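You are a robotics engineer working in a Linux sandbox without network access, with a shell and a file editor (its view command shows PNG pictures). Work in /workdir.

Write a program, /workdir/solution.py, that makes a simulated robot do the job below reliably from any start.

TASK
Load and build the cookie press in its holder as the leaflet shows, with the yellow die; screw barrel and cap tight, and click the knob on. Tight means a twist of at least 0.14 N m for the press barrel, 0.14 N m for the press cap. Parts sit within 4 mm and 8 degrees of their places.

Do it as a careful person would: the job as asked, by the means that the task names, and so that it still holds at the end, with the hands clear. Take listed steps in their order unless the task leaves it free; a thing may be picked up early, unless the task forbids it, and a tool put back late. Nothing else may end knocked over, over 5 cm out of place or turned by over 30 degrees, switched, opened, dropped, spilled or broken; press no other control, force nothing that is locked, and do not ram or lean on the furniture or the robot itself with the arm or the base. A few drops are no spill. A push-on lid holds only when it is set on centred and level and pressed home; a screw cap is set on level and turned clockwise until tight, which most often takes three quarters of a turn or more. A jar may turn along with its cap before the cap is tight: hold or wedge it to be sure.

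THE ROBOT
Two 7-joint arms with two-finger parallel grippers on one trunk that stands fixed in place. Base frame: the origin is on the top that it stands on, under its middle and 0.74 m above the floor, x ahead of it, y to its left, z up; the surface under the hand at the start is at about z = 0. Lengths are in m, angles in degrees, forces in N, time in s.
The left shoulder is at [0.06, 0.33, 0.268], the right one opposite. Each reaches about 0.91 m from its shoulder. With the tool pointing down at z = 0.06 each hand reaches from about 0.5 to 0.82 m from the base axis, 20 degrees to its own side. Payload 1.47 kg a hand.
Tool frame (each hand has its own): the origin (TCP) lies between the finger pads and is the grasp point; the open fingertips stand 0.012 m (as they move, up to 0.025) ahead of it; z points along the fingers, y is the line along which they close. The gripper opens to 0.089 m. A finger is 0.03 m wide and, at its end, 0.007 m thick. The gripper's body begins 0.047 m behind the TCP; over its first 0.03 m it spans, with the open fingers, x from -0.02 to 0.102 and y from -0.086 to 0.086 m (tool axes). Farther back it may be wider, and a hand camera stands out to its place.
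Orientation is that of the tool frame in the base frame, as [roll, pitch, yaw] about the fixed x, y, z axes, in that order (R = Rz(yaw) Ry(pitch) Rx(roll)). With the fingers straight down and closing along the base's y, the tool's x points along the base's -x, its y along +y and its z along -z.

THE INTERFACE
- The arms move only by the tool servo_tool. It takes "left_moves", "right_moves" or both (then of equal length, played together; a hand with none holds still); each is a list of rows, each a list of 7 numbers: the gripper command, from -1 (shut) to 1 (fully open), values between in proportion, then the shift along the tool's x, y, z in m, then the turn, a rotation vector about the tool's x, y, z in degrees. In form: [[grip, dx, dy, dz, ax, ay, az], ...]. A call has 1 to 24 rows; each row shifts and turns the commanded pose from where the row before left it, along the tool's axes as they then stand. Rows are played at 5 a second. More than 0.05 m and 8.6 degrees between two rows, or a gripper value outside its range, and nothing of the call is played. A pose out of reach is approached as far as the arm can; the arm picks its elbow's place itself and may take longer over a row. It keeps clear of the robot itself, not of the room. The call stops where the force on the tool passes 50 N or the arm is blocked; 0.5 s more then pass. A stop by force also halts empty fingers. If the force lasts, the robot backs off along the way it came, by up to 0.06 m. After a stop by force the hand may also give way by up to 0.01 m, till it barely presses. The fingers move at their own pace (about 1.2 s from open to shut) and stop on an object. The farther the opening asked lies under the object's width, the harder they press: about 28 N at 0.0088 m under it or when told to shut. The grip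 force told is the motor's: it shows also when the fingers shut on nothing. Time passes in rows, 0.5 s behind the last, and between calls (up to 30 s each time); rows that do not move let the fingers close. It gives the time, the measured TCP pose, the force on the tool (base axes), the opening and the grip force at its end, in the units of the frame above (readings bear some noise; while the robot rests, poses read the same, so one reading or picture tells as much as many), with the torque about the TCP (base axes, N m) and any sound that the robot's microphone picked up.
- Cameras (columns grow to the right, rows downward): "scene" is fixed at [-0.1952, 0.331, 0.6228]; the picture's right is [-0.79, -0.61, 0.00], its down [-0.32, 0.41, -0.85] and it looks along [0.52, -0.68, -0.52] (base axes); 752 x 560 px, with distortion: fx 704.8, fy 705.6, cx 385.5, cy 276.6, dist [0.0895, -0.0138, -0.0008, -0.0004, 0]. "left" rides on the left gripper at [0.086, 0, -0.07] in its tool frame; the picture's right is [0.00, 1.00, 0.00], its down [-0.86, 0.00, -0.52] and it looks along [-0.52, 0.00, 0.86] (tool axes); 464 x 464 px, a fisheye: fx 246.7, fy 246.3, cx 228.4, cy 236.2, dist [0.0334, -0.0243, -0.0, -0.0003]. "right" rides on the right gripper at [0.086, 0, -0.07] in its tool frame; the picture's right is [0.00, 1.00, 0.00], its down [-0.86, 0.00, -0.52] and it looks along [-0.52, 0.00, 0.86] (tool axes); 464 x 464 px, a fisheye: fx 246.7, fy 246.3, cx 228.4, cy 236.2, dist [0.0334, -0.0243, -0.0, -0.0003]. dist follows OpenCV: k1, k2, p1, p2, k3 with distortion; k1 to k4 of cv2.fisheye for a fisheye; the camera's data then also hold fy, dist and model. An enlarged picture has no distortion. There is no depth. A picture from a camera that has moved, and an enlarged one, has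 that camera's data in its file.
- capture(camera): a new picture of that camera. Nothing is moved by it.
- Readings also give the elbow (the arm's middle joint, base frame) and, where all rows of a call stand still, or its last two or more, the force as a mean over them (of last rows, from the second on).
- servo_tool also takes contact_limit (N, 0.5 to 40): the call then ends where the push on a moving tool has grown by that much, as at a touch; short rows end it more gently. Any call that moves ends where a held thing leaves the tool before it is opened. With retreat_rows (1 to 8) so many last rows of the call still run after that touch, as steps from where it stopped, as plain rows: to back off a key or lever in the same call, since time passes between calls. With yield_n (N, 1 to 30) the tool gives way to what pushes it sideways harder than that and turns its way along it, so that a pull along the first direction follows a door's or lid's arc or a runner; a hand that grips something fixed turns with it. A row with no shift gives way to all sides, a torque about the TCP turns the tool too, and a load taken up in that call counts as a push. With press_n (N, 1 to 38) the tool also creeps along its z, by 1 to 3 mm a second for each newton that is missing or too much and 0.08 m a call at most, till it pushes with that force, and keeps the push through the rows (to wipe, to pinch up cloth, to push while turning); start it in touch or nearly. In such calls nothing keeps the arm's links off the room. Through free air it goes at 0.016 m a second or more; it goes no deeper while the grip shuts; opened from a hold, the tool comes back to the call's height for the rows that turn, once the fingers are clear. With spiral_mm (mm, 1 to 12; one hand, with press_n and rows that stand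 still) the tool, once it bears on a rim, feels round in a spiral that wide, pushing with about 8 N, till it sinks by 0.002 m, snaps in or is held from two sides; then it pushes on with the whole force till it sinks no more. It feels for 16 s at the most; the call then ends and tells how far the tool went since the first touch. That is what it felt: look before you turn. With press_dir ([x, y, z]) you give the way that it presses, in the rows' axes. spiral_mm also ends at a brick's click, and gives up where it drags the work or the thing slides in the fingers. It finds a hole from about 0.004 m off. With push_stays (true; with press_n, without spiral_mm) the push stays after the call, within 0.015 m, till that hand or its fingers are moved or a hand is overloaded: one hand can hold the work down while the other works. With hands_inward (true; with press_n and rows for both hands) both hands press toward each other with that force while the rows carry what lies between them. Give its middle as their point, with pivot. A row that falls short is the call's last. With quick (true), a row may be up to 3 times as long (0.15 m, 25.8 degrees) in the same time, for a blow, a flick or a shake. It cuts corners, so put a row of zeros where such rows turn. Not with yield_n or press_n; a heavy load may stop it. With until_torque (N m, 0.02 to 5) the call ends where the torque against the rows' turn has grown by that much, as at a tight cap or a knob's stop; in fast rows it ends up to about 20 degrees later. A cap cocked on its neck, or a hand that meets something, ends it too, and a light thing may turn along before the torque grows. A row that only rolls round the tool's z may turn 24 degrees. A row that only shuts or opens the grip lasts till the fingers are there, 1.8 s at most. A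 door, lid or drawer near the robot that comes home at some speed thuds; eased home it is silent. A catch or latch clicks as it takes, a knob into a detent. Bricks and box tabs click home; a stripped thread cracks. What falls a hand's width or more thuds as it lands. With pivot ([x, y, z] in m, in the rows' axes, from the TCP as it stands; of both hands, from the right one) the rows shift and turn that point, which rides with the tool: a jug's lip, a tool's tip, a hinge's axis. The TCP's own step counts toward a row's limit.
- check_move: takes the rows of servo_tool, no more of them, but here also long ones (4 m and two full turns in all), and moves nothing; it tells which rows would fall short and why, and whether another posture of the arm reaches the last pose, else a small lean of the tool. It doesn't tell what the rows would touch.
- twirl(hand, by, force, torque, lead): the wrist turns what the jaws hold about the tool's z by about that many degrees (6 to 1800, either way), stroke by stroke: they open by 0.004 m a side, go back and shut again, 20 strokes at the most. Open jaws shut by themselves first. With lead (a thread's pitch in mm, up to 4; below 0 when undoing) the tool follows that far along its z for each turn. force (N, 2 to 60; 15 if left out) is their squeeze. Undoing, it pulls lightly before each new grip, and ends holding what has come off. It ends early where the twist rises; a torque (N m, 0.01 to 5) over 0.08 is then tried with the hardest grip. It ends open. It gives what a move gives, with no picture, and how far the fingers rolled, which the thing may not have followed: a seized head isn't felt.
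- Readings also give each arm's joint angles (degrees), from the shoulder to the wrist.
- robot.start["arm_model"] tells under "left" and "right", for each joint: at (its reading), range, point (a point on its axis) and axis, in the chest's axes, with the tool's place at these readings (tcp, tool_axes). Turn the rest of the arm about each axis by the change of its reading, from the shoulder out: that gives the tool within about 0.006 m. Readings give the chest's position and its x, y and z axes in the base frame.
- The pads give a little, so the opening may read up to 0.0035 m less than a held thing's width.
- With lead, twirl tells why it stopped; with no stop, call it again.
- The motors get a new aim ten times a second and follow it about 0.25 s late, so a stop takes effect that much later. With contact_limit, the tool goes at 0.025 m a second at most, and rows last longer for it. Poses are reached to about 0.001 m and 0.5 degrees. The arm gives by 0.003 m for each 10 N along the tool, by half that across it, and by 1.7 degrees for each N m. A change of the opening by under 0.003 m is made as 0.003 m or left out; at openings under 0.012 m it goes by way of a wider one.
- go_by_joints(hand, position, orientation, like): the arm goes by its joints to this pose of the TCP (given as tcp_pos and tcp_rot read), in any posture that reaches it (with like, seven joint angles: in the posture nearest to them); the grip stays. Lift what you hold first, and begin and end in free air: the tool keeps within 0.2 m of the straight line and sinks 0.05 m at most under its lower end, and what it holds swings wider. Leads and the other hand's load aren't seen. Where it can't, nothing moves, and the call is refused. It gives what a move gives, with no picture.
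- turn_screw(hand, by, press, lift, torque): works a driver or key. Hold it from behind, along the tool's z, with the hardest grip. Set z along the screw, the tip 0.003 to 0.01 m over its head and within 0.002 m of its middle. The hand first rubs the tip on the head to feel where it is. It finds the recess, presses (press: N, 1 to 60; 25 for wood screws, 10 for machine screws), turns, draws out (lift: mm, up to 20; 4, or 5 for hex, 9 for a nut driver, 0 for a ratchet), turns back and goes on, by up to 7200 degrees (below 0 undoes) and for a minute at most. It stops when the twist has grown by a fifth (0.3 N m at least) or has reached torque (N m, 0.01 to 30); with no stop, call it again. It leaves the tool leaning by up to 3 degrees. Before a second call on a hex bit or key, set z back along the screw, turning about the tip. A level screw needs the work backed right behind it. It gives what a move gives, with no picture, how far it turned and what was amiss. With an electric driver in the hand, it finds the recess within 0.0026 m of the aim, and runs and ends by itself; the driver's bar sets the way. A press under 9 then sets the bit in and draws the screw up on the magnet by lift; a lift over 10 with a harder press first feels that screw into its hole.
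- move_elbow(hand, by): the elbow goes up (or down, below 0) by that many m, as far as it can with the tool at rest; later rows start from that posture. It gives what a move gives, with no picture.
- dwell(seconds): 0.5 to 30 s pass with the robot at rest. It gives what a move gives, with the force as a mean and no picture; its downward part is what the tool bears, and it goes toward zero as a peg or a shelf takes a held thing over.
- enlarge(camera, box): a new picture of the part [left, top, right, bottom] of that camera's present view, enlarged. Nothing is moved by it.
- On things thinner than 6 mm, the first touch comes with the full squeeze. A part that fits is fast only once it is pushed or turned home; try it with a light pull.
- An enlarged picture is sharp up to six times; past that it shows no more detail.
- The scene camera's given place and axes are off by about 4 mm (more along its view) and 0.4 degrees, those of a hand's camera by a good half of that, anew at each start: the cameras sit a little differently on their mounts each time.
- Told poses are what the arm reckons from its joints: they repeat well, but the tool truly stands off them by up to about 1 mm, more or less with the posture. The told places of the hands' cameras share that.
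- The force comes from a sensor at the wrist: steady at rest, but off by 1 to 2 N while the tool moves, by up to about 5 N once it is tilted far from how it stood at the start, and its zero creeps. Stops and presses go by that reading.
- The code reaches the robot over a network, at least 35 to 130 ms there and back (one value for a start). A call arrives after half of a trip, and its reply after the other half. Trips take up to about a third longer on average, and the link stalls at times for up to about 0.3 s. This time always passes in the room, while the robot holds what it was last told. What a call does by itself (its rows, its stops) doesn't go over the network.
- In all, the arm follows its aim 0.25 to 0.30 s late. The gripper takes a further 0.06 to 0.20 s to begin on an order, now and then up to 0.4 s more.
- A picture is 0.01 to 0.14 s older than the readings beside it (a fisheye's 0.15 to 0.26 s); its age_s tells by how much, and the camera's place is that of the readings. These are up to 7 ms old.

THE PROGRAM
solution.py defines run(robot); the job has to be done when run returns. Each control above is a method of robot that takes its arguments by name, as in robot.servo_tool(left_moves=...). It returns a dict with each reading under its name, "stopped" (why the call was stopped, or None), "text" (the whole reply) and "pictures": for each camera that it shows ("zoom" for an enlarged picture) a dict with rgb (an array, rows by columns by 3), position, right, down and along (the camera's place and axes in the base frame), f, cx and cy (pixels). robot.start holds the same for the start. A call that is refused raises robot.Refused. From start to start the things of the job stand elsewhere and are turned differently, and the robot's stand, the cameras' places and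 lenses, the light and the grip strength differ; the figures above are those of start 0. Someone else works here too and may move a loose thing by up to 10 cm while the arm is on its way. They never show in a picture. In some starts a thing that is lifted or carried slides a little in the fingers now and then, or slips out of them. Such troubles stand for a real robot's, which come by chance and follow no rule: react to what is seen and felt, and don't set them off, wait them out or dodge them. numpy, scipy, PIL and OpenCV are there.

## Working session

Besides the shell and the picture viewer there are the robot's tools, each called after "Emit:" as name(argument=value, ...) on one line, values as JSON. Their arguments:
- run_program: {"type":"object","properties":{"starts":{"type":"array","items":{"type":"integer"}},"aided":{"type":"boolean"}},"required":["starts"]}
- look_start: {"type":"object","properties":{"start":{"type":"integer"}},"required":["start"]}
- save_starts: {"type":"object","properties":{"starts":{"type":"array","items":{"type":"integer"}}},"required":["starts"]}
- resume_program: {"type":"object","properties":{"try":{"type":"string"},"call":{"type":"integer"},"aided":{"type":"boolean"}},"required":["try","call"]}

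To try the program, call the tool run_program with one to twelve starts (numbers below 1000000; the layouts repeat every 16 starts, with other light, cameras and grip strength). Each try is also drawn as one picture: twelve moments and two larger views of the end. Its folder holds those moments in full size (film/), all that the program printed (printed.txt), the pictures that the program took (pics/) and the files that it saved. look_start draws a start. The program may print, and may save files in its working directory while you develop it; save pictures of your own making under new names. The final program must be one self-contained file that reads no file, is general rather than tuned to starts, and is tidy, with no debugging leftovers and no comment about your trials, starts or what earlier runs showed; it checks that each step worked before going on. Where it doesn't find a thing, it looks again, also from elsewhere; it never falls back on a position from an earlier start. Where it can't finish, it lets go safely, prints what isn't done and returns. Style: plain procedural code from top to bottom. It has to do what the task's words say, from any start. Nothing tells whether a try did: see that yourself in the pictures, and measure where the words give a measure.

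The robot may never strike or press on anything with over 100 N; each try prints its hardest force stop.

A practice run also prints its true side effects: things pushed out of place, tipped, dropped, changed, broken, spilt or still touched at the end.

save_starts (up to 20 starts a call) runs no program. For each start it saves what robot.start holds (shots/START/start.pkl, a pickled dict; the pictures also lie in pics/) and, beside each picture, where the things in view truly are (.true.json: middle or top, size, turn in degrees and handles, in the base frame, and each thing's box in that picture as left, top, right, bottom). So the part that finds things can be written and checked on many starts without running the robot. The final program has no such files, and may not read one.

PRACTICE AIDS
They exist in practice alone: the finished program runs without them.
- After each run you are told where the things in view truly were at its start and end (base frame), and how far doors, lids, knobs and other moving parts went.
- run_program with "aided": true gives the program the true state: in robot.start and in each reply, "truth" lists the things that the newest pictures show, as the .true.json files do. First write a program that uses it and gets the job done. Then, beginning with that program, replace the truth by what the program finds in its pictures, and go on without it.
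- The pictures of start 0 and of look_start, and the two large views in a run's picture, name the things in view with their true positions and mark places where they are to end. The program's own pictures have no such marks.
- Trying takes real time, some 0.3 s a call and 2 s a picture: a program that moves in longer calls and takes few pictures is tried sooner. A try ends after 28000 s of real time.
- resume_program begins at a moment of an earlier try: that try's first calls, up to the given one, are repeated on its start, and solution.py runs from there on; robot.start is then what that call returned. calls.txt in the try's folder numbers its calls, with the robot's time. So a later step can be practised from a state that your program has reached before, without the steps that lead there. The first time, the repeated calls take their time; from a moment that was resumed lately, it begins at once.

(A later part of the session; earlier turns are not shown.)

```bash
cd /workdir && cat src/d_see.py src/e_fit.py
```

```text
# ---------------------------------------------------------------- pictures

def corrected(picture, offset):
    """A picture's camera data with the mounting error (shift, turn; in its own axes) taken out."""
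    axes = np.c_[picture["right"], picture["down"], picture["along"]]
    return dict(picture, eye=picture["position"] + axes @ offset[:3],
                axes=axes @ Rotation.from_rotvec(offset[3:]).as_matrix())


def project(view, points):
    """Pixels (column, row) of points in the base frame."""
    x, y, z = np.moveaxis((points - view["eye"]) @ view["axes"], -1, 0)
    if view.get("model") == "fisheye":
        radius = np.maximum(np.hypot(x, y), 1e-9)
        angle = np.arctan2(radius, z)
        bent = np.minimum(angle, 1.3) ** 2
        scale = angle * (1 + sum(k * bent ** (i + 1) for i, k in enumerate(view["dist"]))) / radius
    else:
        scale = 1 / np.maximum(z, 1e-3)
    return np.stack([view["cx"] + view["f"] * x * scale, view["cy"] + view.get("fy", view["f"]) * y * scale], -1)


def sample(image, pixels):
    pixels = np.clip(pixels, -9, 9999).astype(np.float32)
    return cv2.remap(image, pixels[..., 0], pixels[..., 1], cv2.INTER_LINEAR)


def sight_lines(view):
    """The lines of sight of every fourth pixel, in the base frame."""
    ticks = np.arange(1.5, len(view["rgb"]), 4)
    x, y = np.meshgrid((ticks - view["cx"]) / view["f"], (ticks - view["cy"]) / view["f"])
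    radius = np.hypot(x, y)
    depth = radius / np.tan(radius) if view.get("model") == "fisheye" else np.ones_like(x)
    return unit(np.stack([x, y, depth], -1)) @ view["axes"].T


def unhidden(view, balls):
    """1 where a picture's line of sight passes all the balls, 0 where it doesn't or is black."""
    rays = sight_lines(view)
    away = balls[:, :3] - view["eye"]
    distance = np.linalg.norm(away, axis=1)
    outside = distance > balls[:, 3] + 0.005
    hit = rays @ away[outside].T > np.sqrt(distance[outside] ** 2 - balls[outside, 3] ** 2)
    clear = ~ndimage.binary_dilation(hit.any(2) | (rays @ view["axes"][:, 2] < np.cos(1.04)))
    return cv2.resize(clear.astype(np.float32), view["rgb"].shape[1::-1], interpolation=cv2.INTER_NEAREST)


def hand_view(hand, picture):
    """A hand camera's picture with its true place, and a mask of what the robot and the press leave clear."""
    view = corrected(picture, S["offset"][hand])
    balls = [robot_balls(h, posture(h), opening(h)) + [0, 0, 0, 0.004] for h in HANDS] + [np.array(MAST)]
    return dict(view, hand=hand, clear=unhidden(view, np.concatenate(balls)))


def wide_view(hand):
    return hand_view(hand, call("capture", camera=hand)["pictures"][hand])


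def close_view(hand, point, radius):
    """An enlarged picture of the ball round a point, or None where the camera doesn't see it."""
    p, R = tool_pose(hand)
    view = dict(S["lens"][hand], eye=p + R @ S["lens"][hand]["eye"], axes=R @ S["lens"][hand]["axes"])
    half = radius / np.linalg.norm(point - view["eye"]) * view["f"]
    middle = project(view, point)
    if np.linalg.norm(middle - [view["cx"], view["cy"]]) > 210:
        return None
    box = np.clip(np.r_[middle - half, middle + half], 0, len(view["rgb"])).astype(int).tolist()
    return hand_view(hand, call("enlarge", camera=hand, box=box)["pictures"]["zoom"])


def learn_lens(hand):
    """A hand camera's lens, with its place and axes in the tool frame."""
    p, R = tool_pose(hand)
    view = corrected(S["robot"].start["pictures"][hand], np.zeros(6))
    return dict(view, eye=R.T @ (view["eye"] - p), axes=R.T @ view["axes"])


def warmth(view):
    """Log of red over blue: low on the blue table, in light and in shade, and higher on every part."""
    levels = np.log(cv2.GaussianBlur(view["rgb"].astype(np.float32), (0, 0), 0.8) + 8)
    return levels[..., 0] - levels[..., 2]


# ---------------------------------------------------------------- the holder

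SCREWS = np.array([[x, y, 0.013] for x in (-0.0329, 0.0329) for y in (-0.0438, 0.0438)])


def find_screws(view, holder):
    """Pixels of the holder's screw heads near where they are expected: [(which screw, pixel)]."""
    tone, found = warmth(view), []
    ticks = np.arange(-0.011, 0.011, 0.0002)
    patch = np.stack(np.meshgrid(ticks, ticks, [0.0], indexing="ij"), -1)[:, :, 0]
    away = np.linalg.norm(patch, axis=2)
    head, collar = away < 0.0035, (away > 0.0045) & (away < 0.006)
    template = (collar / collar.sum() - head / head.sum()).astype(np.float32)[20:-20, 20:-20]
    for k, screw in enumerate(SCREWS @ turn(UP, holder[2]).T + [*holder[:2], 0]):
        score = cv2.filter2D(sample(tone, project(view, screw + patch)), -1, template) * (away < 0.007)
        centre = screw + patch[np.unravel_index(np.argmax(score), score.shape)]
        pixels = project(view, centre + patch)
        levels = sample(tone, pixels)
        wood = np.median(levels[collar])
        grey = (levels < wood - 0.5 * (wood - np.percentile(levels[head], 80))) & (away < 0.0055)
        inside = pixels[collar].min() > 0 and pixels[collar].max() < len(tone)
        if inside and score.max() > 0.4 and 0.85 < grey.sum() * 0.0002 ** 2 / (np.pi * 0.004 ** 2) < 1.12:
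            found.append((k, project(view, centre + patch[grey].mean(0))))
    return found


def fit_holder(views, holder, offset=None):
    """The holder's (x, y, yaw) from its screws; with offset, also that mounting error of the camera."""
    seen = [(view, find_screws(view, holder)) for view in views]
    if sum(len(screws) for _, screws in seen) < (2 if offset is None else 8):
        return None

    def misfit(x):
        screws = SCREWS @ turn(UP, x[2]).T + [*x[:2], 0]
        errors = [] if offset is None else [x[3:6] * 60, x[6:] * 30]
        for view, found in seen:
            view = view if offset is None else corrected(view, x[3:])
            errors += [(project(view, screws[k]) - pixel) * np.linalg.norm(screws[k] - view["eye"]) / view["f"] * 1000
                       for k, pixel in found]
        return np.concatenate(errors)

    guess = np.r_[holder, [] if offset is None else offset]
    fit = least_squares(misfit, guess, x_scale=np.r_[0.001, 0.001, 1, np.full(len(guess) - 3, 0.001)],
                        loss="soft_l1", f_scale=0.2)
    print('holder fit', [len(s) for _, s in seen], np.round(fit.x * np.r_[1000, 1000, 1, np.full(len(guess) - 3, 1000)], 2), 'rms', np.std(fit.fun).round(3))  # DEBUG
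    return fit.x if np.median(np.abs(fit.fun)) < 0.5 else None


# ---------------------------------------------------------------- fitting a part's outline

def solid(profile):
    """Points of a round body, from its (radius, height) profile."""
    around = turn(UP, np.arange(0, 360, 6.0))[:, :, 0]
    return np.concatenate([radius * around + height * UP for radius, height in profile])


def hexagon(apothem, corner, heights):
    """Points of a six-sided prism with cut corners; its flats face along y."""
    half = np.sqrt(corner ** 2 - apothem ** 2)
    return np.array([R @ [side * half, apothem, z] for R in turn(UP, np.arange(0, 360, 60.0))
                     for side in (-1, 1) for z in heights])


# Each part's convex body, standing on the origin.
BODY = {
    "holder": np.array([[x, y, z] for x in (-0.041, 0.041) for y in (-0.051, 0.051) for z in (0, 0.012)]),
    "ring": hexagon(0.027, 0.0301, (0.0005, 0.022)),
    "die": solid([(0.0195, 0), (0.0203, 0.0008), (0.0203, 0.007), (0.0193, 0.008)]),
    "barrel": solid([(0.0215, 0), (0.0222, 0.003), (0.0222, 0.085), (0.0215, 0.088)]),
    "cocoa": solid([(0.0158, 0), (0.0175, 0.002), (0.0175, 0.026), (0.0158, 0.028)]),
    "vanilla": solid([(0.0158, 0), (0.0175, 0.002), (0.0175, 0.026), (0.0158, 0.028)]),
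    "piston": solid([(0.017, 0), (0.0186, 0.0015), (0.0186, 0.008), (0.017, 0.0095)]),
    "cap": solid([(0.026, 0), (0.0272, 0.001), (0.0272, 0.0148), (0.026, 0.016)]),
    "knob": solid([(0.008, 0), (0.0132, 0.0055), (0.0158, 0.0105), (0.016, 0.0135), (0.0143, 0.024)]),
}
ROD = solid([(0.005, 0.0095), (0.005, 0.068), (0.0033, 0.07)])
# The rims (radius, height) of the holes that can be seen through.
BORE = {"ring": [(0.0165, 0.003), (0.0225, 0.022)], "barrel": [(0.0195, 0), (0.0195, 0.088)]}
LYING_TILT = {"piston": 102.7, "knob": 85.0}


def outline(view, points, count=120):
    """Points spread along a convex body's outline in a picture, with their pixels and outward normals."""
    pixels = project(view, points)
    ring = cv2.convexHull(pixels.astype(np.float32), returnPoints=False)[:, 0]
    ring = np.r_[ring, ring[0]]
    edges = np.diff(pixels[ring], axis=0)
    length = np.r_[0, np.cumsum(np.linalg.norm(edges, axis=1))]
    at = (np.arange(count) + 0.5) / count * length[-1]
    k = np.searchsorted(length, at) - 1
    depth = (points[ring] - view["eye"]) @ view["axes"][:, 2]
    share = (at - length[k]) / (length[k + 1] - length[k])
    share = (share * depth[k] / (share * depth[k] + (1 - share) * depth[k + 1]))[:, None]
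    spots = points[ring[k]] * (1 - share) + points[ring[k + 1]] * share
    return spots, project(view, spots), unit(edges[k])[:, ::-1] * [1, -1]


def fit_outline(view, tone, body, pose, shifts, turns=(), reaches=(0.006, 0.003, 0.0015, 0.001)):
    """Shifts and turns a body along the given directions until its outline lies on the fall in tone.

    Returns the pose and the share of the outline in view that meets an edge.
    """
    p, R = pose
    middle = (body.min(0) + body.max(0)) / 2
    support = 0.0
    for reach in reaches:
        spots, pixels, normals = outline(view, body @ R.T + p)
        centre = p + R @ middle
        scale = np.linalg.norm(project(view, centre + 0.001 * view["axes"][:, 0]) - project(view, centre)) / 0.001
        steps = np.arange(-int(reach * scale) - 4, int(reach * scale) + 4.5, 0.5)
        across = normals[:, None, None] * steps[:, None, None] + (normals[:, ::-1] * [1, -1])[:, None, None] * np.arange(-2, 3)[:, None]
        levels = sample(tone, (pixels[:, None, None] + across).reshape(len(pixels), -1, 2)).reshape(len(pixels), -1, 5).mean(2)
        fall = -ndimage.gaussian_filter1d(levels, 2.5, axis=1, order=1)
        best = np.argmax(fall * np.exp(-0.5 * (steps / (1.5 * steps[-1])) ** 2), axis=1)
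        strength, miss = fall[np.arange(len(best)), best], steps[best] / scale
        seen = np.all((pixels > 3) & (pixels < np.array(tone.shape[::-1]) - 4), axis=1)
        seen &= sample(view["clear"], pixels[None])[0] > 0.5
        if seen.sum() < 20:
            return pose, 0.0
        motions = [np.broadcast_to(d, spots.shape) for d in shifts] + [np.cross(a, spots - centre) / 0.03 for a in turns]
        J = np.stack([np.sum((project(view, spots + 1e-4 * m) - pixels) * normals, 1) for m in motions], 1) / (1e-4 * scale)
        trust = seen * np.clip(strength / 0.015, 0, 1)
        change = np.zeros(len(motions))
        for width in reach * np.array([1, 0.5, 0.3, 0.2, 0.2, 0.2]):
            weight = trust / (1 + ((miss - J @ change) / width) ** 2) ** 2
            change = np.linalg.solve((J.T * weight) @ J + 0.01 * np.eye(len(motions)), (J.T * weight) @ miss)
        support = np.mean(((np.abs(miss - J @ change) < max(0.0005, 1 / scale)) & (strength > 0.005))[seen])
        spin = sum((c / 0.03 * np.asarray(a) for c, a in zip(change[len(shifts):], turns)), np.zeros(3))
        R = Rotation.from_rotvec(spin).as_matrix() @ R
        p = centre + change[:len(shifts)] @ np.array(shifts) - R @ middle
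    return (p, R), support
```

```bash
cd /workdir && cat src/f_find.py src/g_plan.py
```

```text
# ---------------------------------------------------------------- finding things by colour and shape

COLOUR = {"holder": "wood", "ring": "red", "die": "yellow", "barrel": "grey", "cocoa": "brown",
          "vanilla": "cream", "piston": "light", "cap": "red", "knob": "dark"}
# Each colour's range of vividness and of hue.
HUES = {"red": (0.22, 9, -13, 14), "brown": (0.13, 0.52, 15, 52), "cream": (0.13, 0.55, 60, 100), "yellow": (0.4, 9, 70, 100)}
CELL = 0.002
# The table as a map: a row for each x, a column for each y.
GRID = np.stack(np.meshgrid(np.arange(-0.08, 0.7, CELL), np.arange(-0.75, 0.5, CELL), [0.005], indexing="ij"), -1)[:, :, 0]


def log_colour(view):
    return np.log(cv2.GaussianBlur(view["rgb"].astype(np.float32), (0, 0), 0.7) + 8)


def table_colour(views):
    """The commonest colour on the table in front of the robot, as one camera shows it."""
    ahead = GRID[100:240:4, 170:420:4]
    levels = [sample(log_colour(view), project(view, ahead))[sample(view["clear"], project(view, ahead)) > 0.5]
              for view in views]
    return np.median(np.concatenate(levels), axis=0)


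def mark_colours(view):
    """Adds a mask for each colour; hues are taken against the blue table, which evens out casts."""
    levels = log_colour(view) - S["table"][view["hand"]]
    redder, yellower = levels[..., 0] - levels[..., 1], levels[..., 1] - levels[..., 2]
    bright = levels.mean(2)
    vivid = np.hypot(redder - 0.18, yellower - 0.14)
    hue = np.degrees(np.arctan2(yellower - 0.14, redder - 0.18))
    table = (np.hypot(redder, yellower) < 0.12) & (bright > -0.8)
    grey = (vivid < 0.115) & ~table
    masks = {"table": table, "grey": grey, "light": grey * np.clip((bright + 0.75) / 0.45, 0, 1),
             "dark": (grey | ((vivid < 0.25) & (bright < -0.8))) * np.clip((0.05 - bright) / 0.3, 0, 1),
             "wood": (vivid > 0.13) & (hue > 19) & (hue < 66)}
    view.update({colour: mask.astype(np.float32) for colour, mask in masks.items()})
    for colour, (least, most, first, last) in HUES.items():
        mask = ndimage.binary_opening((vivid > least) & (vivid < most) & (hue > first) & (hue < last)).astype(np.float32)
        view[colour] = np.maximum(mask, 0.5 * cv2.dilate(mask, np.ones((3, 3))) * ~table)
    return view


def votes(views, colour):
    """For each cell of the map, the share of the views of it that show a colour; NaN where none sees it."""
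    hits, looks = 0.0, 0.0
    for view in views:
        if "cells" not in view:
            view["cells"] = project(view, GRID).astype(np.float32)
        clear = sample(view["clear"], view["cells"])
        hits, looks = hits + clear * sample(view[colour], view["cells"]), looks + clear
    return np.where(looks > 0.5, hits / np.maximum(looks, 0.5), np.nan)


def find_room(views):
    """Finds the wall on the right and the two leaflets, by where the blue table ends."""
    table = votes(views, "table")
    blue = ndimage.binary_opening(table > 0.5, iterations=4)
    first = [np.argmax(row) for row in blue[115:265] if row.any()]
    walls = [np.array([[0, 1, 0, GRID[0, int(np.median(first)), 1]]])]
    edge = np.nan_to_num(ndimage.shift(table, (3, 0), order=0) - ndimage.shift(table, (-3, 0), order=0))
    edge = ndimage.uniform_filter1d(edge, 4, axis=0) - 0.3 * np.isfinite(table)
    rows, columns = np.meshgrid(np.arange(200, 350), np.arange(edge.shape[1]), indexing="ij")
    yaws, width = np.arange(-12.0, 13), int(LEAFLET_WIDTH / CELL)
    slants = rows - np.tan(np.radians(yaws))[:, None, None] * (columns - 300)
    scores = np.array([ndimage.uniform_filter1d(ndimage.map_coordinates(edge, [slant, columns], order=1),
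                                                width, axis=1, mode="constant") for slant in slants])
    best = scores.max(axis=(0, 1))
    pairs = np.triu(best[:, None] + best + 1, width + 10)
    leaflets = []
    for j in np.unravel_index(np.argmax(pairs), pairs.shape):
        k, i = np.unravel_index(np.argmax(scores[..., j]), scores.shape[:2])
        middle = np.array([GRID[0, 0, 0] + slants[k, i, j] * CELL, GRID[0, j, 1], 0])
        if best[j] > 0.1:
            leaflets.append(wedge(middle, turn(UP, yaws[k])[:, 0], LEAFLET_WIDTH + 0.01))
            walls.append(np.array([[-1, 0, 0, -middle[0] - 0.19]]))
    S["walls"], S["leaflets"] = walls, leaflets
    cells = GRID.reshape(-1, 1, 3)
    free = gap_to_room(cells, np.zeros(1)) > 0.004
    for planes in leaflets:
        free &= (cells[:, 0] @ planes[:, :3].T - planes[:, 3] - [0, 0, 0.08, 0.08, 0]).max(1) > 0
    for foot, radius in [(S["arm"][hand]["foot"], 0.068) for hand in HANDS] + [(np.zeros(3), 0.058)]:
        free &= np.linalg.norm(cells[:, 0] - foot, axis=1) > radius
    S["worktop"] = free.reshape(table.shape) & (GRID[..., 0] > -0.04)


def keep_to_worktop(view):
    """Masks the part of a picture that has anything but the worktop behind it."""
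    rays = sight_lines(view)
    ground = view["eye"] - rays * view["eye"][2] / np.minimum(rays[..., 2:], -0.01)
    cells = ((ground - GRID[0, 0]) / CELL)[..., 1::-1]
    behind = sample(S["worktop"].astype(np.float32), cells)
    lines = np.linspace(ground, view["eye"], 12, axis=2).reshape(-1, 12, 3)
    behind *= gap_to_room(lines, np.zeros(12)).reshape(behind.shape) > 0.004
    view["clear"] = view["clear"] * (cv2.resize(behind, view["rgb"].shape[1::-1]) > 0.9)
    return view


def resting_attitudes(name):
    """The ways a thing can lie on the table, as its axes; the upright ones come first."""
    turns = {"holder": np.arange(-90.0, 90, 6), "ring": np.arange(0.0, 60, 12)}.get(name, np.zeros(1))
    attitudes = list(turn(UP, turns))
    if name in ("ring", "cap", "knob"):
        attitudes += list(turn(UP, turns) @ turn([1, 0, 0], 180.0))
    if name not in ("holder", "die"):
        around = np.arange(0.0, 360 if name in ("ring", "cap", "knob", "piston") else 180, 15)
        attitudes += list(turn(UP, around) @ turn([1, 0, 0], LYING_TILT.get(name, 90.0)))
    return attitudes


def pieces(name):
    return [BODY[name], ROD] if name == "piston" else [BODY[name]]


def on_table(name, middle, R):
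    """The pose of a thing with these axes that lies on the table with its middle over a place."""
    points = np.concatenate(pieces(name))
    centre = R @ (points.min(0) + points.max(0)) / 2
    return np.r_[middle[:2] - centre[:2], -(points @ R[2]).min()], R


def middle_of(name, pose):
    points = np.concatenate(pieces(name))
    return pose[0] + pose[1] @ (points.min(0) + points.max(0)) / 2


def overlap(view, name, pose):
    """How well a thing's silhouette covers its colour in a view, and the shift that would centre it."""
    p, R = pose
    hulls = [project(view, points @ R.T + p) for points in pieces(name)]
    low, high = hulls[0].min(0), hulls[0].max(0)
    pad = int(0.2 * (high - low).min()) + 2
    corner = np.floor(low).astype(int) - pad
    size = np.ceil(high).astype(int) + pad - corner
    if np.any(size > 900) or np.any(high < 0) or np.any(low > len(view["rgb"])):
        return None

    def filled(pixels):
        polygon = cv2.convexHull(np.round((pixels - corner) * 8).astype(np.int32))
        return cv2.fillConvexPoly(np.zeros(size[::-1], np.uint8), polygon, 255, cv2.LINE_AA, 3) / 255.0

    def cut(image):
        return cv2.warpAffine(image, np.c_[np.eye(2), -corner], tuple(size.tolist()), flags=cv2.INTER_NEAREST)

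    shape, clear = filled(hulls[0]), cut(view["clear"])
    if np.sum(shape * clear) < 0.6 * shape.sum():
        return None
    colour = cut(view[COLOUR[name]]) * clear * cv2.dilate(shape, np.ones((2 * pad - 1, 2 * pad - 1)))
    if name in BORE:
        shape = shape - np.min([filled(project(view, solid([rim]) @ R.T + p)) for rim in BORE[name]], axis=0)
    shape = np.maximum(shape, 0) * clear
    if colour.sum() < 0.1 * shape.sum():
        return 0.0, np.zeros(2)
    miss = np.subtract(ndimage.center_of_mass(colour), ndimage.center_of_mass(shape))[::-1]
    middle = middle_of(name, pose)
    slope = (project(view, middle + 0.001 * np.eye(3)[:2]) - project(view, middle)).T / 0.001
    score, shift = np.minimum(shape, colour).sum() / np.maximum(shape, colour).sum(), np.linalg.solve(slope, miss)
    if name == "die":
        star, face = (sample(view["rgb"], project(view, middle + np.r_[shift, 0] + solid([(radius, 0.004)]))[None]).mean()
                      for radius in (0.004, 0.016))
        score *= np.clip(3.5 * (1 - star / face), 0.5, 1)
    return score, shift


def match(views, name, pose):
    """Slides a thing over the table onto its colour; returns the overlap and the pose."""
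    score = 0.0
    for _ in range(4):
        found = [result for result in (overlap(view, name, pose) for view in views) if result]
        weights = np.array([result[0] for result in found]) ** 2
        if weights.sum() < 0.01:
            return 0.0, pose
        score = np.mean([result[0] for result in found]) * min(1, (len(found) + 1) / len(views))
        pose = pose[0] + np.r_[weights @ [result[1] for result in found] / weights.sum(), 0], pose[1]
    return score, pose


def candidates(name, views):
    """For each patch of a thing's colour on the map, the pose that explains it best: [(overlap, pose)]."""
    patches = ndimage.binary_fill_holes(ndimage.binary_closing(votes(views, COLOUR[name]) > 0.4, iterations=2))
    labels, count = ndimage.label(ndimage.binary_opening(patches, iterations=1))
    size = np.ptp(BODY[name], axis=0)
    standing = 0.0 if name == "barrel" else 0.12
    found = []
    for label in range(1, count + 1):
        cells = GRID[labels == label]
        if not 0.25 * size[0] * size.min() < len(cells) * CELL ** 2 < 5 * size[0] * size.max():
            continue
        middle = cells.mean(0)
        steep = sorted((view for view in views if sample(view["clear"], project(view, middle[None, None]))[0, 0] > 0.5),
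                       key=lambda view: np.linalg.norm(view["eye"] - middle))
        tries = [match(steep[:2], name, on_table(name, middle, R)) for R in resting_attitudes(name)]
        tries.sort(key=lambda t: t[0] + standing * (t[1][1][2, 2] > 0.9), reverse=True)
        tries = [match(steep[:5], name, pose) for _, pose in tries[:2]]
        found.append(max(tries, key=lambda t: t[0] + standing * (t[1][1][2, 2] > 0.9)))
    return found


def find_things(names, views):
    """The poses of those named things that the views show; no two of them claim the same patch."""
    ranked = sorted(((score, name, pose) for name in names for score, pose in candidates(name, views)),
                    key=lambda t: t[0], reverse=True)
    poses = {}
    for score, name, pose in ranked:
        taken = any(np.linalg.norm((middle_of(n, poses[n]) - middle_of(name, pose))[:2]) < 0.028 for n in poses)
        if score > 0.45 and name not in poses and not taken:
            poses[name] = pose
    S['ranked'] = ranked  # DEBUG
    return poses


# ---------------------------------------------------------------- what stands on the table

# The parts in the leaflet's order. For each: its width in the jaws, the opening to ask for, the stretch of
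# its axis that the pads may cover, and how high up on it the fingertips are when it is taken for fitting.
GRIP = {"ring": (0.054, 0.0, (0.003, 0.021), 0.0115), "die": (0.0408, 0.0, (0.001, 0.007), 0.003),
        "barrel": (0.0452, 0.0, (0.034, 0.054), 0.055), "cocoa": (0.034, 0.030, (0.003, 0.025), 0.017),
        "vanilla": (0.034, 0.030, (0.003, 0.025), 0.017), "piston": (0.010, 0.0, (0.035, 0.06), 0.05),
        "cap": (0.054, 0.0, (0.002, 0.015), 0.002), "knob": (0.0315, 0.0, (0.010, 0.020), 0.005)}
# The height of each part's underside in the finished press.
SEAT = {"ring": 0.012, "die": 0.016, "barrel": 0.025, "cocoa": 0.024, "vanilla": 0.052, "piston": 0.080,
        "cap": 0.103, "knob": 0.141}
HOVER = 0.105
JAW_PLAY = 0.016


def part_balls(name, pose):
    """A part as balls along its axis."""
    balls = []
    for points in pieces(name):
        radius, low, high = np.linalg.norm(points[:, :2], axis=1).max(), points[:, 2].min(), points[:, 2].max()
        count = int((high - low) / 0.02) + 1
        step = (high - low) / count
        balls += [(*(pose[0] + pose[1][:, 2] * z), np.hypot(radius, step / 2)) for z in low + step * (np.arange(count) + 0.5)]
    return np.array(balls)


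def part_posts(name, pose):
    """A part as upright cylinders (x, y, radius, height)."""
    if abs(pose[1][2, 2]) > 0.9:
        return [(*pose[0][:2], np.linalg.norm(points[:, :2], axis=1).max(), (points @ pose[1][2]).max() + pose[0][2])
                for points in pieces(name)]
    return [(x, y, radius, z + radius) for x, y, z, radius in part_balls(name, pose)]


def seated(name, hand="right"):
    """A part's pose in the finished press, as a hand reckons it."""
    x, y, yaw = S["holder"][hand]
    return np.array([x, y, SEAT[name]]), turn(UP, yaw + 30)


def press_posts():
    """The holder and what has been built in it."""
    x, y, yaw = S["holder"]["right"]
    plate = [(*([x, y] + turn(UP, yaw)[:2, :2] @ [a, b]), 0.03, 0.014) for a in (-0.02, 0.02) for b in (-0.03, 0.03)]
    return plate + [(x, y, 0.04, 0.021)] + [post for name in S["built"] for post in part_posts(name, seated(name))]


def loose_posts(without=None):
    return S["clutter"] + [post for name, pose in S["things"].items() if name != without for post in part_posts(name, pose)]


def all_posts(without=None):
    return (press_posts() if S["holder"] else []) + loose_posts(without)


def find_clutter(views):
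    """Covers with posts whatever else stands on the worktop."""
    known = gap_to_posts(GRID.reshape(-1, 1, 3), np.zeros(1), all_posts()).reshape(GRID.shape[:2]) < 0.012
    other = ndimage.binary_opening((votes(views, "table") + votes(views, "dark") < 0.4) & ~known, iterations=2)
    depth = ndimage.distance_transform_edt(ndimage.binary_fill_holes(other)) * CELL
    posts = []
    while depth.max() > 0.005:
        cell = np.unravel_index(np.argmax(depth), depth.shape)
        posts.append((*GRID[cell][:2], depth[cell] + 0.003, 0.032))
        depth[np.linalg.norm(GRID - GRID[cell], axis=2) < depth[cell] + 0.005] = 0
    return posts


# ---------------------------------------------------------------- planning

def resting_arm(hand):
    """The other arm as it will stand while this hand works."""
    return S["helper"] if S["helper"] is not None else robot_balls(OTHER[hand], PARKED[OTHER[hand]])


def ways_down(hand, p, R, width, posts, rises=(0, 0.05, HOVER), swivels=SWIVELS):
    """The ways to tool poses from straight above, best first: [(merit, index of the pose, posture on top)]."""
    p = np.broadcast_to(p, (len(R), 3))
    index, q = postures(hand, p + rises[0] * UP, R, swivels)
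    room = np.full(len(q), 0.012)
    for rise in rises:
        if not len(q):
            return []
        q, sound = inverse(hand, p[index] + rise * UP, R[index], q)
        balls = hand_balls(FULL_OPENING if rise == HOVER else width)
        room = np.minimum(room, clearance(hand, q, balls, posts, resting_arm(hand)))
        sound &= room > 0
        index, q, room = index[sound], q[sound], room[sound]
    merit = room - 4e-5 * np.abs(q[:, 2]) - 4e-6 * np.abs(q - posture(hand)).sum(1)
    return [(merit[k], index[k], q[k]) for k in np.argsort(-merit)]


def heading(vector):
    return np.degrees(np.arctan2(vector[1], vector[0]))


def is_upright(pose):
    return pose[1][2, 2] > 0.9


def grasp_yaws(name, pose):
    """The tool's yaws at which the jaws close squarely on a part."""
    if abs(pose[1][2, 2]) < 0.9:
        return heading(pose[1][:, 2]) + np.array([0.0, 180.0])
    return heading(pose[1][:, 0]) + np.arange(0.0, 360, 60 if name == "ring" else 15)


def grasp_point(name, pose, R, tilt, lowest):
    """How deep the pads can cover a part, and the TCP's place for it. The fingertips keep above the height
    lowest, also when the part is set down again after a tilt about the jaws' line."""
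    width, _, stretch, _ = GRIP[name]
    tip, middle = tip_reach(width), np.mean(stretch)
    axis = (np.linspace(*stretch, 7)[:, None] - middle) * (R.T @ pose[1][:, 2])
    shifts = np.stack(np.meshgrid(np.arange(-0.012, 0.0125, 0.002), [0.0], np.arange(-0.03, -0.005, 0.0005)), -1).reshape(-1, 3)
    on_pad = axis - shifts[:, None]
    depth = np.minimum(0.015 - np.abs(on_pad[..., 0]), tip - on_pad[..., 2])
    cover = np.clip(depth, 0, 0.005).mean(1) - 0.01 * np.linalg.norm(shifts - [0, 0, 0.01 - tip], axis=1)
    for swing in (np.eye(3), turn(-R[:, 1], tilt)):
        origin, axes = on_table(name, pose[0], swing @ pose[1])
        up = (swing @ R)[2]
        cover[origin[2] + middle * axes[2, 2] + shifts @ up + tip * up[2] - 0.015 * abs(up[0]) < lowest] = -1
    return cover.max(), pose[0] + middle * pose[1][:, 2] + R @ shifts[np.argmax(cover)]


def plan_grasps(name, pose, grasps, hands, jaw_play=JAW_PLAY):
    """The ways to take a part by grasps (merit, p, R, tilt to come), best first."""
    plans = []
    width = GRIP[name][0] + jaw_play
    for hand in hands if grasps else ():
        merits, p, R, tilts = (np.array(column) for column in zip(*grasps))
        for merit, k, q in ways_down(hand, p, R, width, all_posts(without=name)):
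            plans.append({"merit": merit + merits[k] + 0.003 * (hand == S["active"]), "hand": hand, "q": q,
                          "width": width, "tilt": tilts[k], "hold": (R[k].T @ (pose[0] - p[k]), R[k].T @ pose[1])})
    return sorted(plans, key=lambda plan: -plan["merit"])


def plan_fitting_grasps(name, pose, hands):
    """The ways to take an upright part from straight above, as it is held for fitting."""
    p = pose[0] + (GRIP[name][3] + tip_reach(GRIP[name][0])) * UP
    grasps = [(0.0, p, tool_axes(yaw), 0.0) for yaw in grasp_yaws(name, pose)]
    return plan_grasps(name, pose, grasps, hands) if is_upright(pose) else []


def plan_moving_grasps(name, pose, righting, lowest, jaw_play):
    """The ways to take a part so as to set it down elsewhere; when righting, a quarter turn nearer to upright."""
    grasps = []
    for yaw in grasp_yaws(name, pose):
        slant = np.degrees(np.arctan2(pose[1][:, 2] @ turn(UP, yaw)[:, 0], pose[1][2, 2]))
        either_way = name in ("barrel", "cocoa", "vanilla") or abs(slant) > 135
        for tilt in (0.0,) if not righting else (90.0, -90.0) if either_way else (-slant,):
            for lean in np.arange(-60.0, 61, 7.5 if righting else 15):
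                R = tool_axes(yaw, lean)
                cover, p = grasp_point(name, pose, R, tilt, lowest)
                if abs(lean + tilt) <= 61 and cover > 0.0007:
                    grasps.append((2 * cover - 2e-4 * max(abs(lean), abs(lean + tilt)), p, R, tilt))
    return plan_grasps(name, pose, grasps, HANDS, jaw_play)


def free_spots(name):
    """Places with room round them, well away from the walls and the arms' feet, best first."""
    cells = GRID[::5, ::5][S["worktop"][::5, ::5]]
    points = cells[:, None]
    room = np.minimum(gap_to_posts(points, np.zeros(1), all_posts(without=name)), gap_to_room(points, np.zeros(1)) - 0.04)
    for foot in [S["arm"][hand]["foot"] for hand in HANDS] + [np.zeros(3)]:
        room = np.minimum(room, np.linalg.norm(cells - foot, axis=1) - 0.13)
    away = np.linalg.norm(cells[:, :2] - S["holder"]["right"][:2], axis=1)
    merit = np.where((room > 0.04) & (cells[:, 0] > 0.12), np.minimum(room, 0.07) - 0.05 * away, -1)
    spots = []
    while merit.max() > -1 and len(spots) < 14:
        spots.append(cells[np.argmax(merit)])
        merit[np.linalg.norm(cells - spots[-1], axis=1) < 0.045] = -1
    return spots


def plan_set_down(hand, name, hold, lean, suits):
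    """A way to set a held part on a free spot with the tool at this lean, in a pose that suits."""
    R = np.array([tool_axes(yaw, lean) for yaw in np.arange(0.0, 360, 20)])
    for spot in free_spots(name):
        poses = [on_table(name, spot, axes @ hold[1]) for axes in R]
        p = np.array([pose[0] for pose in poses]) - R @ hold[0]
        for _, k, q in ways_down(hand, p, R, GRIP[name][0] + JAW_PLAY, all_posts(without=name))[:1]:
            if not is_upright(poses[k]) or suits(on_table(name, spot, turn(UP, heading(poses[k][1][:, 0])))):
                return {"q": q, "p": p[k], "R": R[k], "pose": poses[k]}
    return None


def lean_of(R):
    return np.degrees(np.arctan2(-R[2, 0], -R[2, 2]))


def plan_staging(name, suits):
    """A grasp and a set-down that bring a part nearer to standing upright in a pose that suits.

    Where there is no room to right it, it is only moved, at need with the jaws barely open and not so far down.
    """
    pose = S["things"][name]
    manners = [(True, 0.002, JAW_PLAY), (False, 0.002, JAW_PLAY), (False, 0.002, 0.007), (False, 0.017, 0.007)]
    for manner in manners[1:] if is_upright(pose) else manners:
        tried = set()
        for plan in plan_moving_grasps(name, pose, *manner):
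            lean = lean_of(pose[1] @ plan["hold"][1].T) + plan["tilt"]
            if (plan["hand"], round(lean)) not in tried:
                tried.add((plan["hand"], round(lean)))
                if plan_set_down(plan["hand"], name, plan["hold"], lean, suits):
                    return dict(plan, lean=lean)
    return None
```

```bash
cd /workdir && cat src/h_hold.py
```

```text
# ---------------------------------------------------------------- looking round

# Where each hand takes its pictures of the table from, and at which yaws.
LOOKOUTS = {"right": ((0.30, -0.28, 0.32), (150, 90, 0, -90)), "left": ((0.27, -0.02, 0.32), (-170, -90, 0, 90))}


def go(hand, q):
    """Takes an arm, with what it holds, to a posture."""
    balls = hand_balls(opening(hand))
    if S["held"] and hand == S["active"]:
        balls = np.r_[balls, part_balls(*S["held"])]
    return travel(hand, q, balls, all_posts())


def park(hand):
    return np.abs(posture(hand) - PARKED[hand]).max() < 10 or go(hand, PARKED[hand])


def engage(hand):
    """Makes this hand the one that works, with the other out of its way."""
    S["active"] = hand
    return S["helper"] is not None or park(OTHER[hand])


def visit(hand, p, R, swivels=SWIVELS):
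    """Takes the open hand to the best of some poses."""
    ways = ways_down(hand, p, R, FULL_OPENING, all_posts(), rises=(0,), swivels=swivels)
    return bool(ways) and go(hand, ways[0][2])


def picture_table(stray):
    """Pictures of the table by both hands, from places up to stray away from the usual ones."""
    views = []
    for hand in (S["active"], OTHER[S["active"]]):
        place, yaws = LOOKOUTS[hand]
        if engage(hand):
            set_grip(hand, FULL_OPENING)
            for yaw in yaws:
                p = place + stray * S["random"].uniform(-1, 1, 3) * [1, 1, 0]
                if any(visit(hand, p, tool_axes(yaw + aside)[None]) for aside in (0.0, -25.0, 25.0)):
                    views.append(wide_view(hand))
    return views


def read_table(views):
    """Notes where the loose parts and the other things stand."""
    press = np.concatenate([np.zeros((0, 4))] + [part_balls(name, seated(name)) for name in S["built"]])
    for view in views:
        keep_to_worktop(mark_colours(view))
        view["clear"] *= unhidden(view, press)
    S["things"] = find_things([name for name in GRIP if name not in S["built"]], views)
    S["clutter"] = []
    S["clutter"] = find_clutter(views)
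    debug('things', {n: np.round(middle_of(n, p) * 1000).tolist() + [round(p[1][2, 2], 1)] for n, p in S["things"].items()})  # DEBUG


def locate(name):
    """Makes sure that a part's place is known, looking again from other places if it isn't."""
    for stray in (0.0, 0.05, 0.08):
        if name not in S["things"]:
            print("Looking for the", name)
            read_table(picture_table(stray))
    return name in S["things"]


def calibrate(hand, holder):
    """Measures the holder's place and the camera's mounting error together, from four sides."""
    p = np.r_[holder[:2], 0.125]
    R = np.array([tool_axes(yaw) for yaw in np.arange(0.0, 360, 15)])
    choices = {swivel: ways_down(hand, p, R, FULL_OPENING, all_posts(), (-0.07, 0.12, 0), [swivel]) for swivel in SWIVELS}
    swivel = max(SWIVELS, key=lambda s: len(choices[s]) - abs(s) / 10)
    ways = sorted((q for _, _, q in choices[swivel]), key=lambda q: q[6])
    if not (ways and engage(hand)):
        return False
    views = []
    for k in np.linspace(0, len(ways) - 1, 8).astype(int)[1::2]:
        if go(hand, ways[k]):
            views.append(close_view(hand, p * [1, 1, 0.1], 0.08))
    fit = np.r_[holder, S["offset"][hand]]
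    for _ in range(2):
        fit = fit_holder([corrected(view, fit[3:]) for view in views if view], fit[:3], fit[3:])
        if fit is None:
            return False
    S["holder"][hand], S["offset"][hand], S["swivel"][hand] = fit[:3], fit[3:], swivel
    return True


def survey(stray):
    """Finds the room, the holder and the parts, and calibrates both hands."""
    S["headroom"] = 0.27
    views = picture_table(stray)
    if {view["hand"] for view in views} != set(HANDS):
        return False
    S["table"] = {hand: table_colour([view for view in views if view["hand"] == hand]) for hand in HANDS}
    find_room([mark_colours(view) for view in views])
    S["things"] = find_things(list(BODY), [keep_to_worktop(view) for view in views])
    if "holder" not in S["things"]:
        return False
    p, R = S["things"].pop("holder")
    S["holder"] = dict.fromkeys(HANDS, np.r_[p[:2], heading(R[:, 0])])
    S["worktop"] &= np.any(np.abs((GRID - p) @ R[:, :2]) > [0.043, 0.053], axis=2)
    S["headroom"] = 0.095
    if not all(calibrate(hand, S["holder"][hand]) for hand in (S["active"], OTHER[S["active"]])):
        return False
    views = [corrected(view, S["offset"][view["hand"]]) for view in views]
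    read_table([{key: value for key, value in view.items() if key != "cells"} for view in views])
    return True


# ---------------------------------------------------------------- taking and setting down

def tone_of(name, view):
    """A picture in which a part stands out as higher than what is round it."""
    return -log_colour(view).mean(2) if name == "knob" else warmth(view)


def look_closely(hand, name, pose, margin):
    return close_view(hand, middle_of(name, pose), np.linalg.norm(np.ptp(BODY[name], axis=0)) / 2 + margin)


def inspect(hand, name, expected):
    """A part's exact pose on the table, from a close look at where it should be; None if it isn't there."""
    view = look_closely(hand, name, expected, 0.04 if name == "piston" else 0.02)
    if view is None:
        return None
    keep_to_worktop(mark_colours(view))
    tone = tone_of(name, view)
    for attitudes in ([expected[1]], resting_attitudes(name)):
        tries = [match([view], name, on_table(name, middle_of(name, expected), R)) for R in attitudes]
        fits = []
        for score, pose in sorted(tries, key=lambda t: -t[0])[:3]:
            turns = [UP] if name == "ring" or abs(pose[1][2, 2]) < 0.9 else []
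            pose, support = fit_outline(view, tone, BODY[name], pose, np.eye(3)[:2], turns)
            fits.append((support * (score > 0.4), pose))
            debug('inspect', name, 'score %.2f support %.2f' % (score, support), np.round(middle_of(name, pose) * 1000, 1), 'up %.1f' % pose[1][2, 2])  # DEBUG
        support, pose = max(fits, key=lambda fit: fit[0])
        draw(view, name, pose, 'inspect')  # DEBUG
        if support > 0.55:
            return pose
    return None


def holds(hand, name):
    """Whether the jaws are shut on something as wide as this part."""
    return -0.004 < opening(hand) - GRIP[name][0] < 0.008 and S["now"][hand + "_finger_force"] > 0.8


def tool_for(pose, hold):
    """The tool's pose that gives a part, held in this way, this pose."""
    R = pose[1] @ hold[1].T
    return pose[0] - R @ hold[0], R


def held_pose(hand):
    p, R = tool_pose(hand)
    return p + R @ S["held"][1][0], R @ S["held"][1][1]


def rise(hand, height):
    return move(hand, tool_pose(hand)[0] + height * UP)


def let_go(hand, width, height=HOVER):
    S["held"] = None
    set_grip(hand, width)
    rise(hand, height)


def still_holds(hand):
    """Whether the part is still in the jaws; if it isn't, they open and it counts as lost."""
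    if S["held"] and not holds(hand, S["held"][0]):
        print("The", S["held"][0], "has slipped out")
        S["held"] = None
        S["grip"][hand] = 0.0
    return S["held"] is not None


def pick(name, plan):
    """Takes a part off the table. If that fails, the part's place is corrected or forgotten."""
    hand = plan["hand"]
    debug('pick', name, hand, 'lean %.0f' % lean_of(S["things"][name][1] @ plan["hold"][1].T), np.round(plan["q"]))  # DEBUG
    if not (engage(hand) and go(hand, plan["q"])):
        return False
    set_grip(hand, FULL_OPENING)
    expected = S["things"].pop(name)
    pose = inspect(hand, name, expected)
    if pose is None:
        return False
    swing = Rotation.from_matrix(pose[1] @ expected[1].T).magnitude()
    if np.linalg.norm(middle_of(name, pose) - middle_of(name, expected)) > 0.008 or swing > 0.2:
        S["things"][name] = pose
        return False
    p, R = tool_for(pose, plan["hold"])
    set_grip(hand, plan["width"])
    align(hand, p + HOVER * UP, R)
    if not move(hand, p, R, pace=0.005, contact_limit=4):
        align(hand, p, R)
        set_grip(hand, GRIP[name][1])
        state(hand, 'gripped')  # DEBUG
        if holds(hand, name):
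            S["held"] = name, plan["hold"]
            move(hand, p + HOVER * UP, R)
            return still_holds(hand)
        set_grip(hand, plan["width"])
    state(hand, 'missed')  # DEBUG
    print("Missed the", name)
    move(hand, p + HOVER * UP, R)
    return False


def check_hold(hand):
    """Looks how the held part sits in the jaws; returns how far it has slid and turned in them."""
    name, hold = S["held"]
    p, R = tool_pose(hand)
    expected = held_pose(hand)
    view = look_closely(hand, name, expected, 0.015)
    pose, support = fit_outline(view, tone_of(name, view), BODY[name], expected, [R[:, 0], R[:, 2]], [R[:, 1]])
    slid = R.T @ (middle_of(name, pose) - middle_of(name, expected))
    turned = Rotation.from_matrix(pose[1] @ expected[1].T).as_rotvec(degrees=True) @ R[:, 1]
    debug('hold', name, 'slid', np.round(slid * 1000, 2), 'turned %.1f support %.2f' % (turned, support))  # DEBUG
    draw(view, name, pose, 'hold')  # DEBUG
    return slid, turned


def set_down(hand, lean, suits):
    """Sets the held part on a free spot, with the tool at this lean."""
    name, hold = S["held"]
    plan = plan_set_down(hand, name, hold, lean, suits)
    if plan is None or not go(hand, plan["q"]) or not still_holds(hand):
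        return False
    check_hold(hand)
    move(hand, plan["p"] + 0.025 * UP, plan["R"])
    move(hand, plan["p"] - 0.003 * UP, plan["R"], pace=0.002, contact_limit=2)
    state(hand, 'set down %.1f' % ((tool_pose(hand)[0] - plan["p"])[2] * 1000))  # DEBUG
    if still_holds(hand):
        S["things"][name] = on_table(name, middle_of(name, plan["pose"]), settled(name, plan["pose"][1]))
    let_go(hand, GRIP[name][0] + JAW_PLAY)
    return True


def settled(name, R):
    """The attitude in which a part that was set down with these axes comes to rest."""
    if abs(R[2, 2]) < 0.9:
        return turn(UP, heading(R[:, 2]) + 90) @ turn([1, 0, 0], LYING_TILT.get(name, 90.0))
    upright = R[2, 2] > 0 or name in ("barrel", "cocoa", "vanilla")
    return turn(UP, heading(R[:, 0])) @ turn([1, 0, 0], 0.0 if upright else 180.0)


def stage(name, suits):
    """Moves a part toward a pose that suits; where it is boxed in, its nearest neighbour is moved instead."""
    middle = middle_of(name, S["things"][name])
    for part in sorted(S["things"], key=lambda n: np.linalg.norm(middle_of(n, S["things"][n]) - middle))[:2]:
        wanted = suits if part == name else lambda pose: True
        plan = plan_staging(part, wanted)
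        if plan:
            if pick(part, plan):
                set_down(plan["hand"], plan["lean"], wanted)
            return
    S["things"].pop(name)


def make_ready(name, suits):
    """Brings a part to stand in a pose that suits."""
    for _ in range(8):
        if S["held"] or not locate(name):
            return False
        if suits(S["things"][name]):
            return True
        stage(name, suits)
    return False
```

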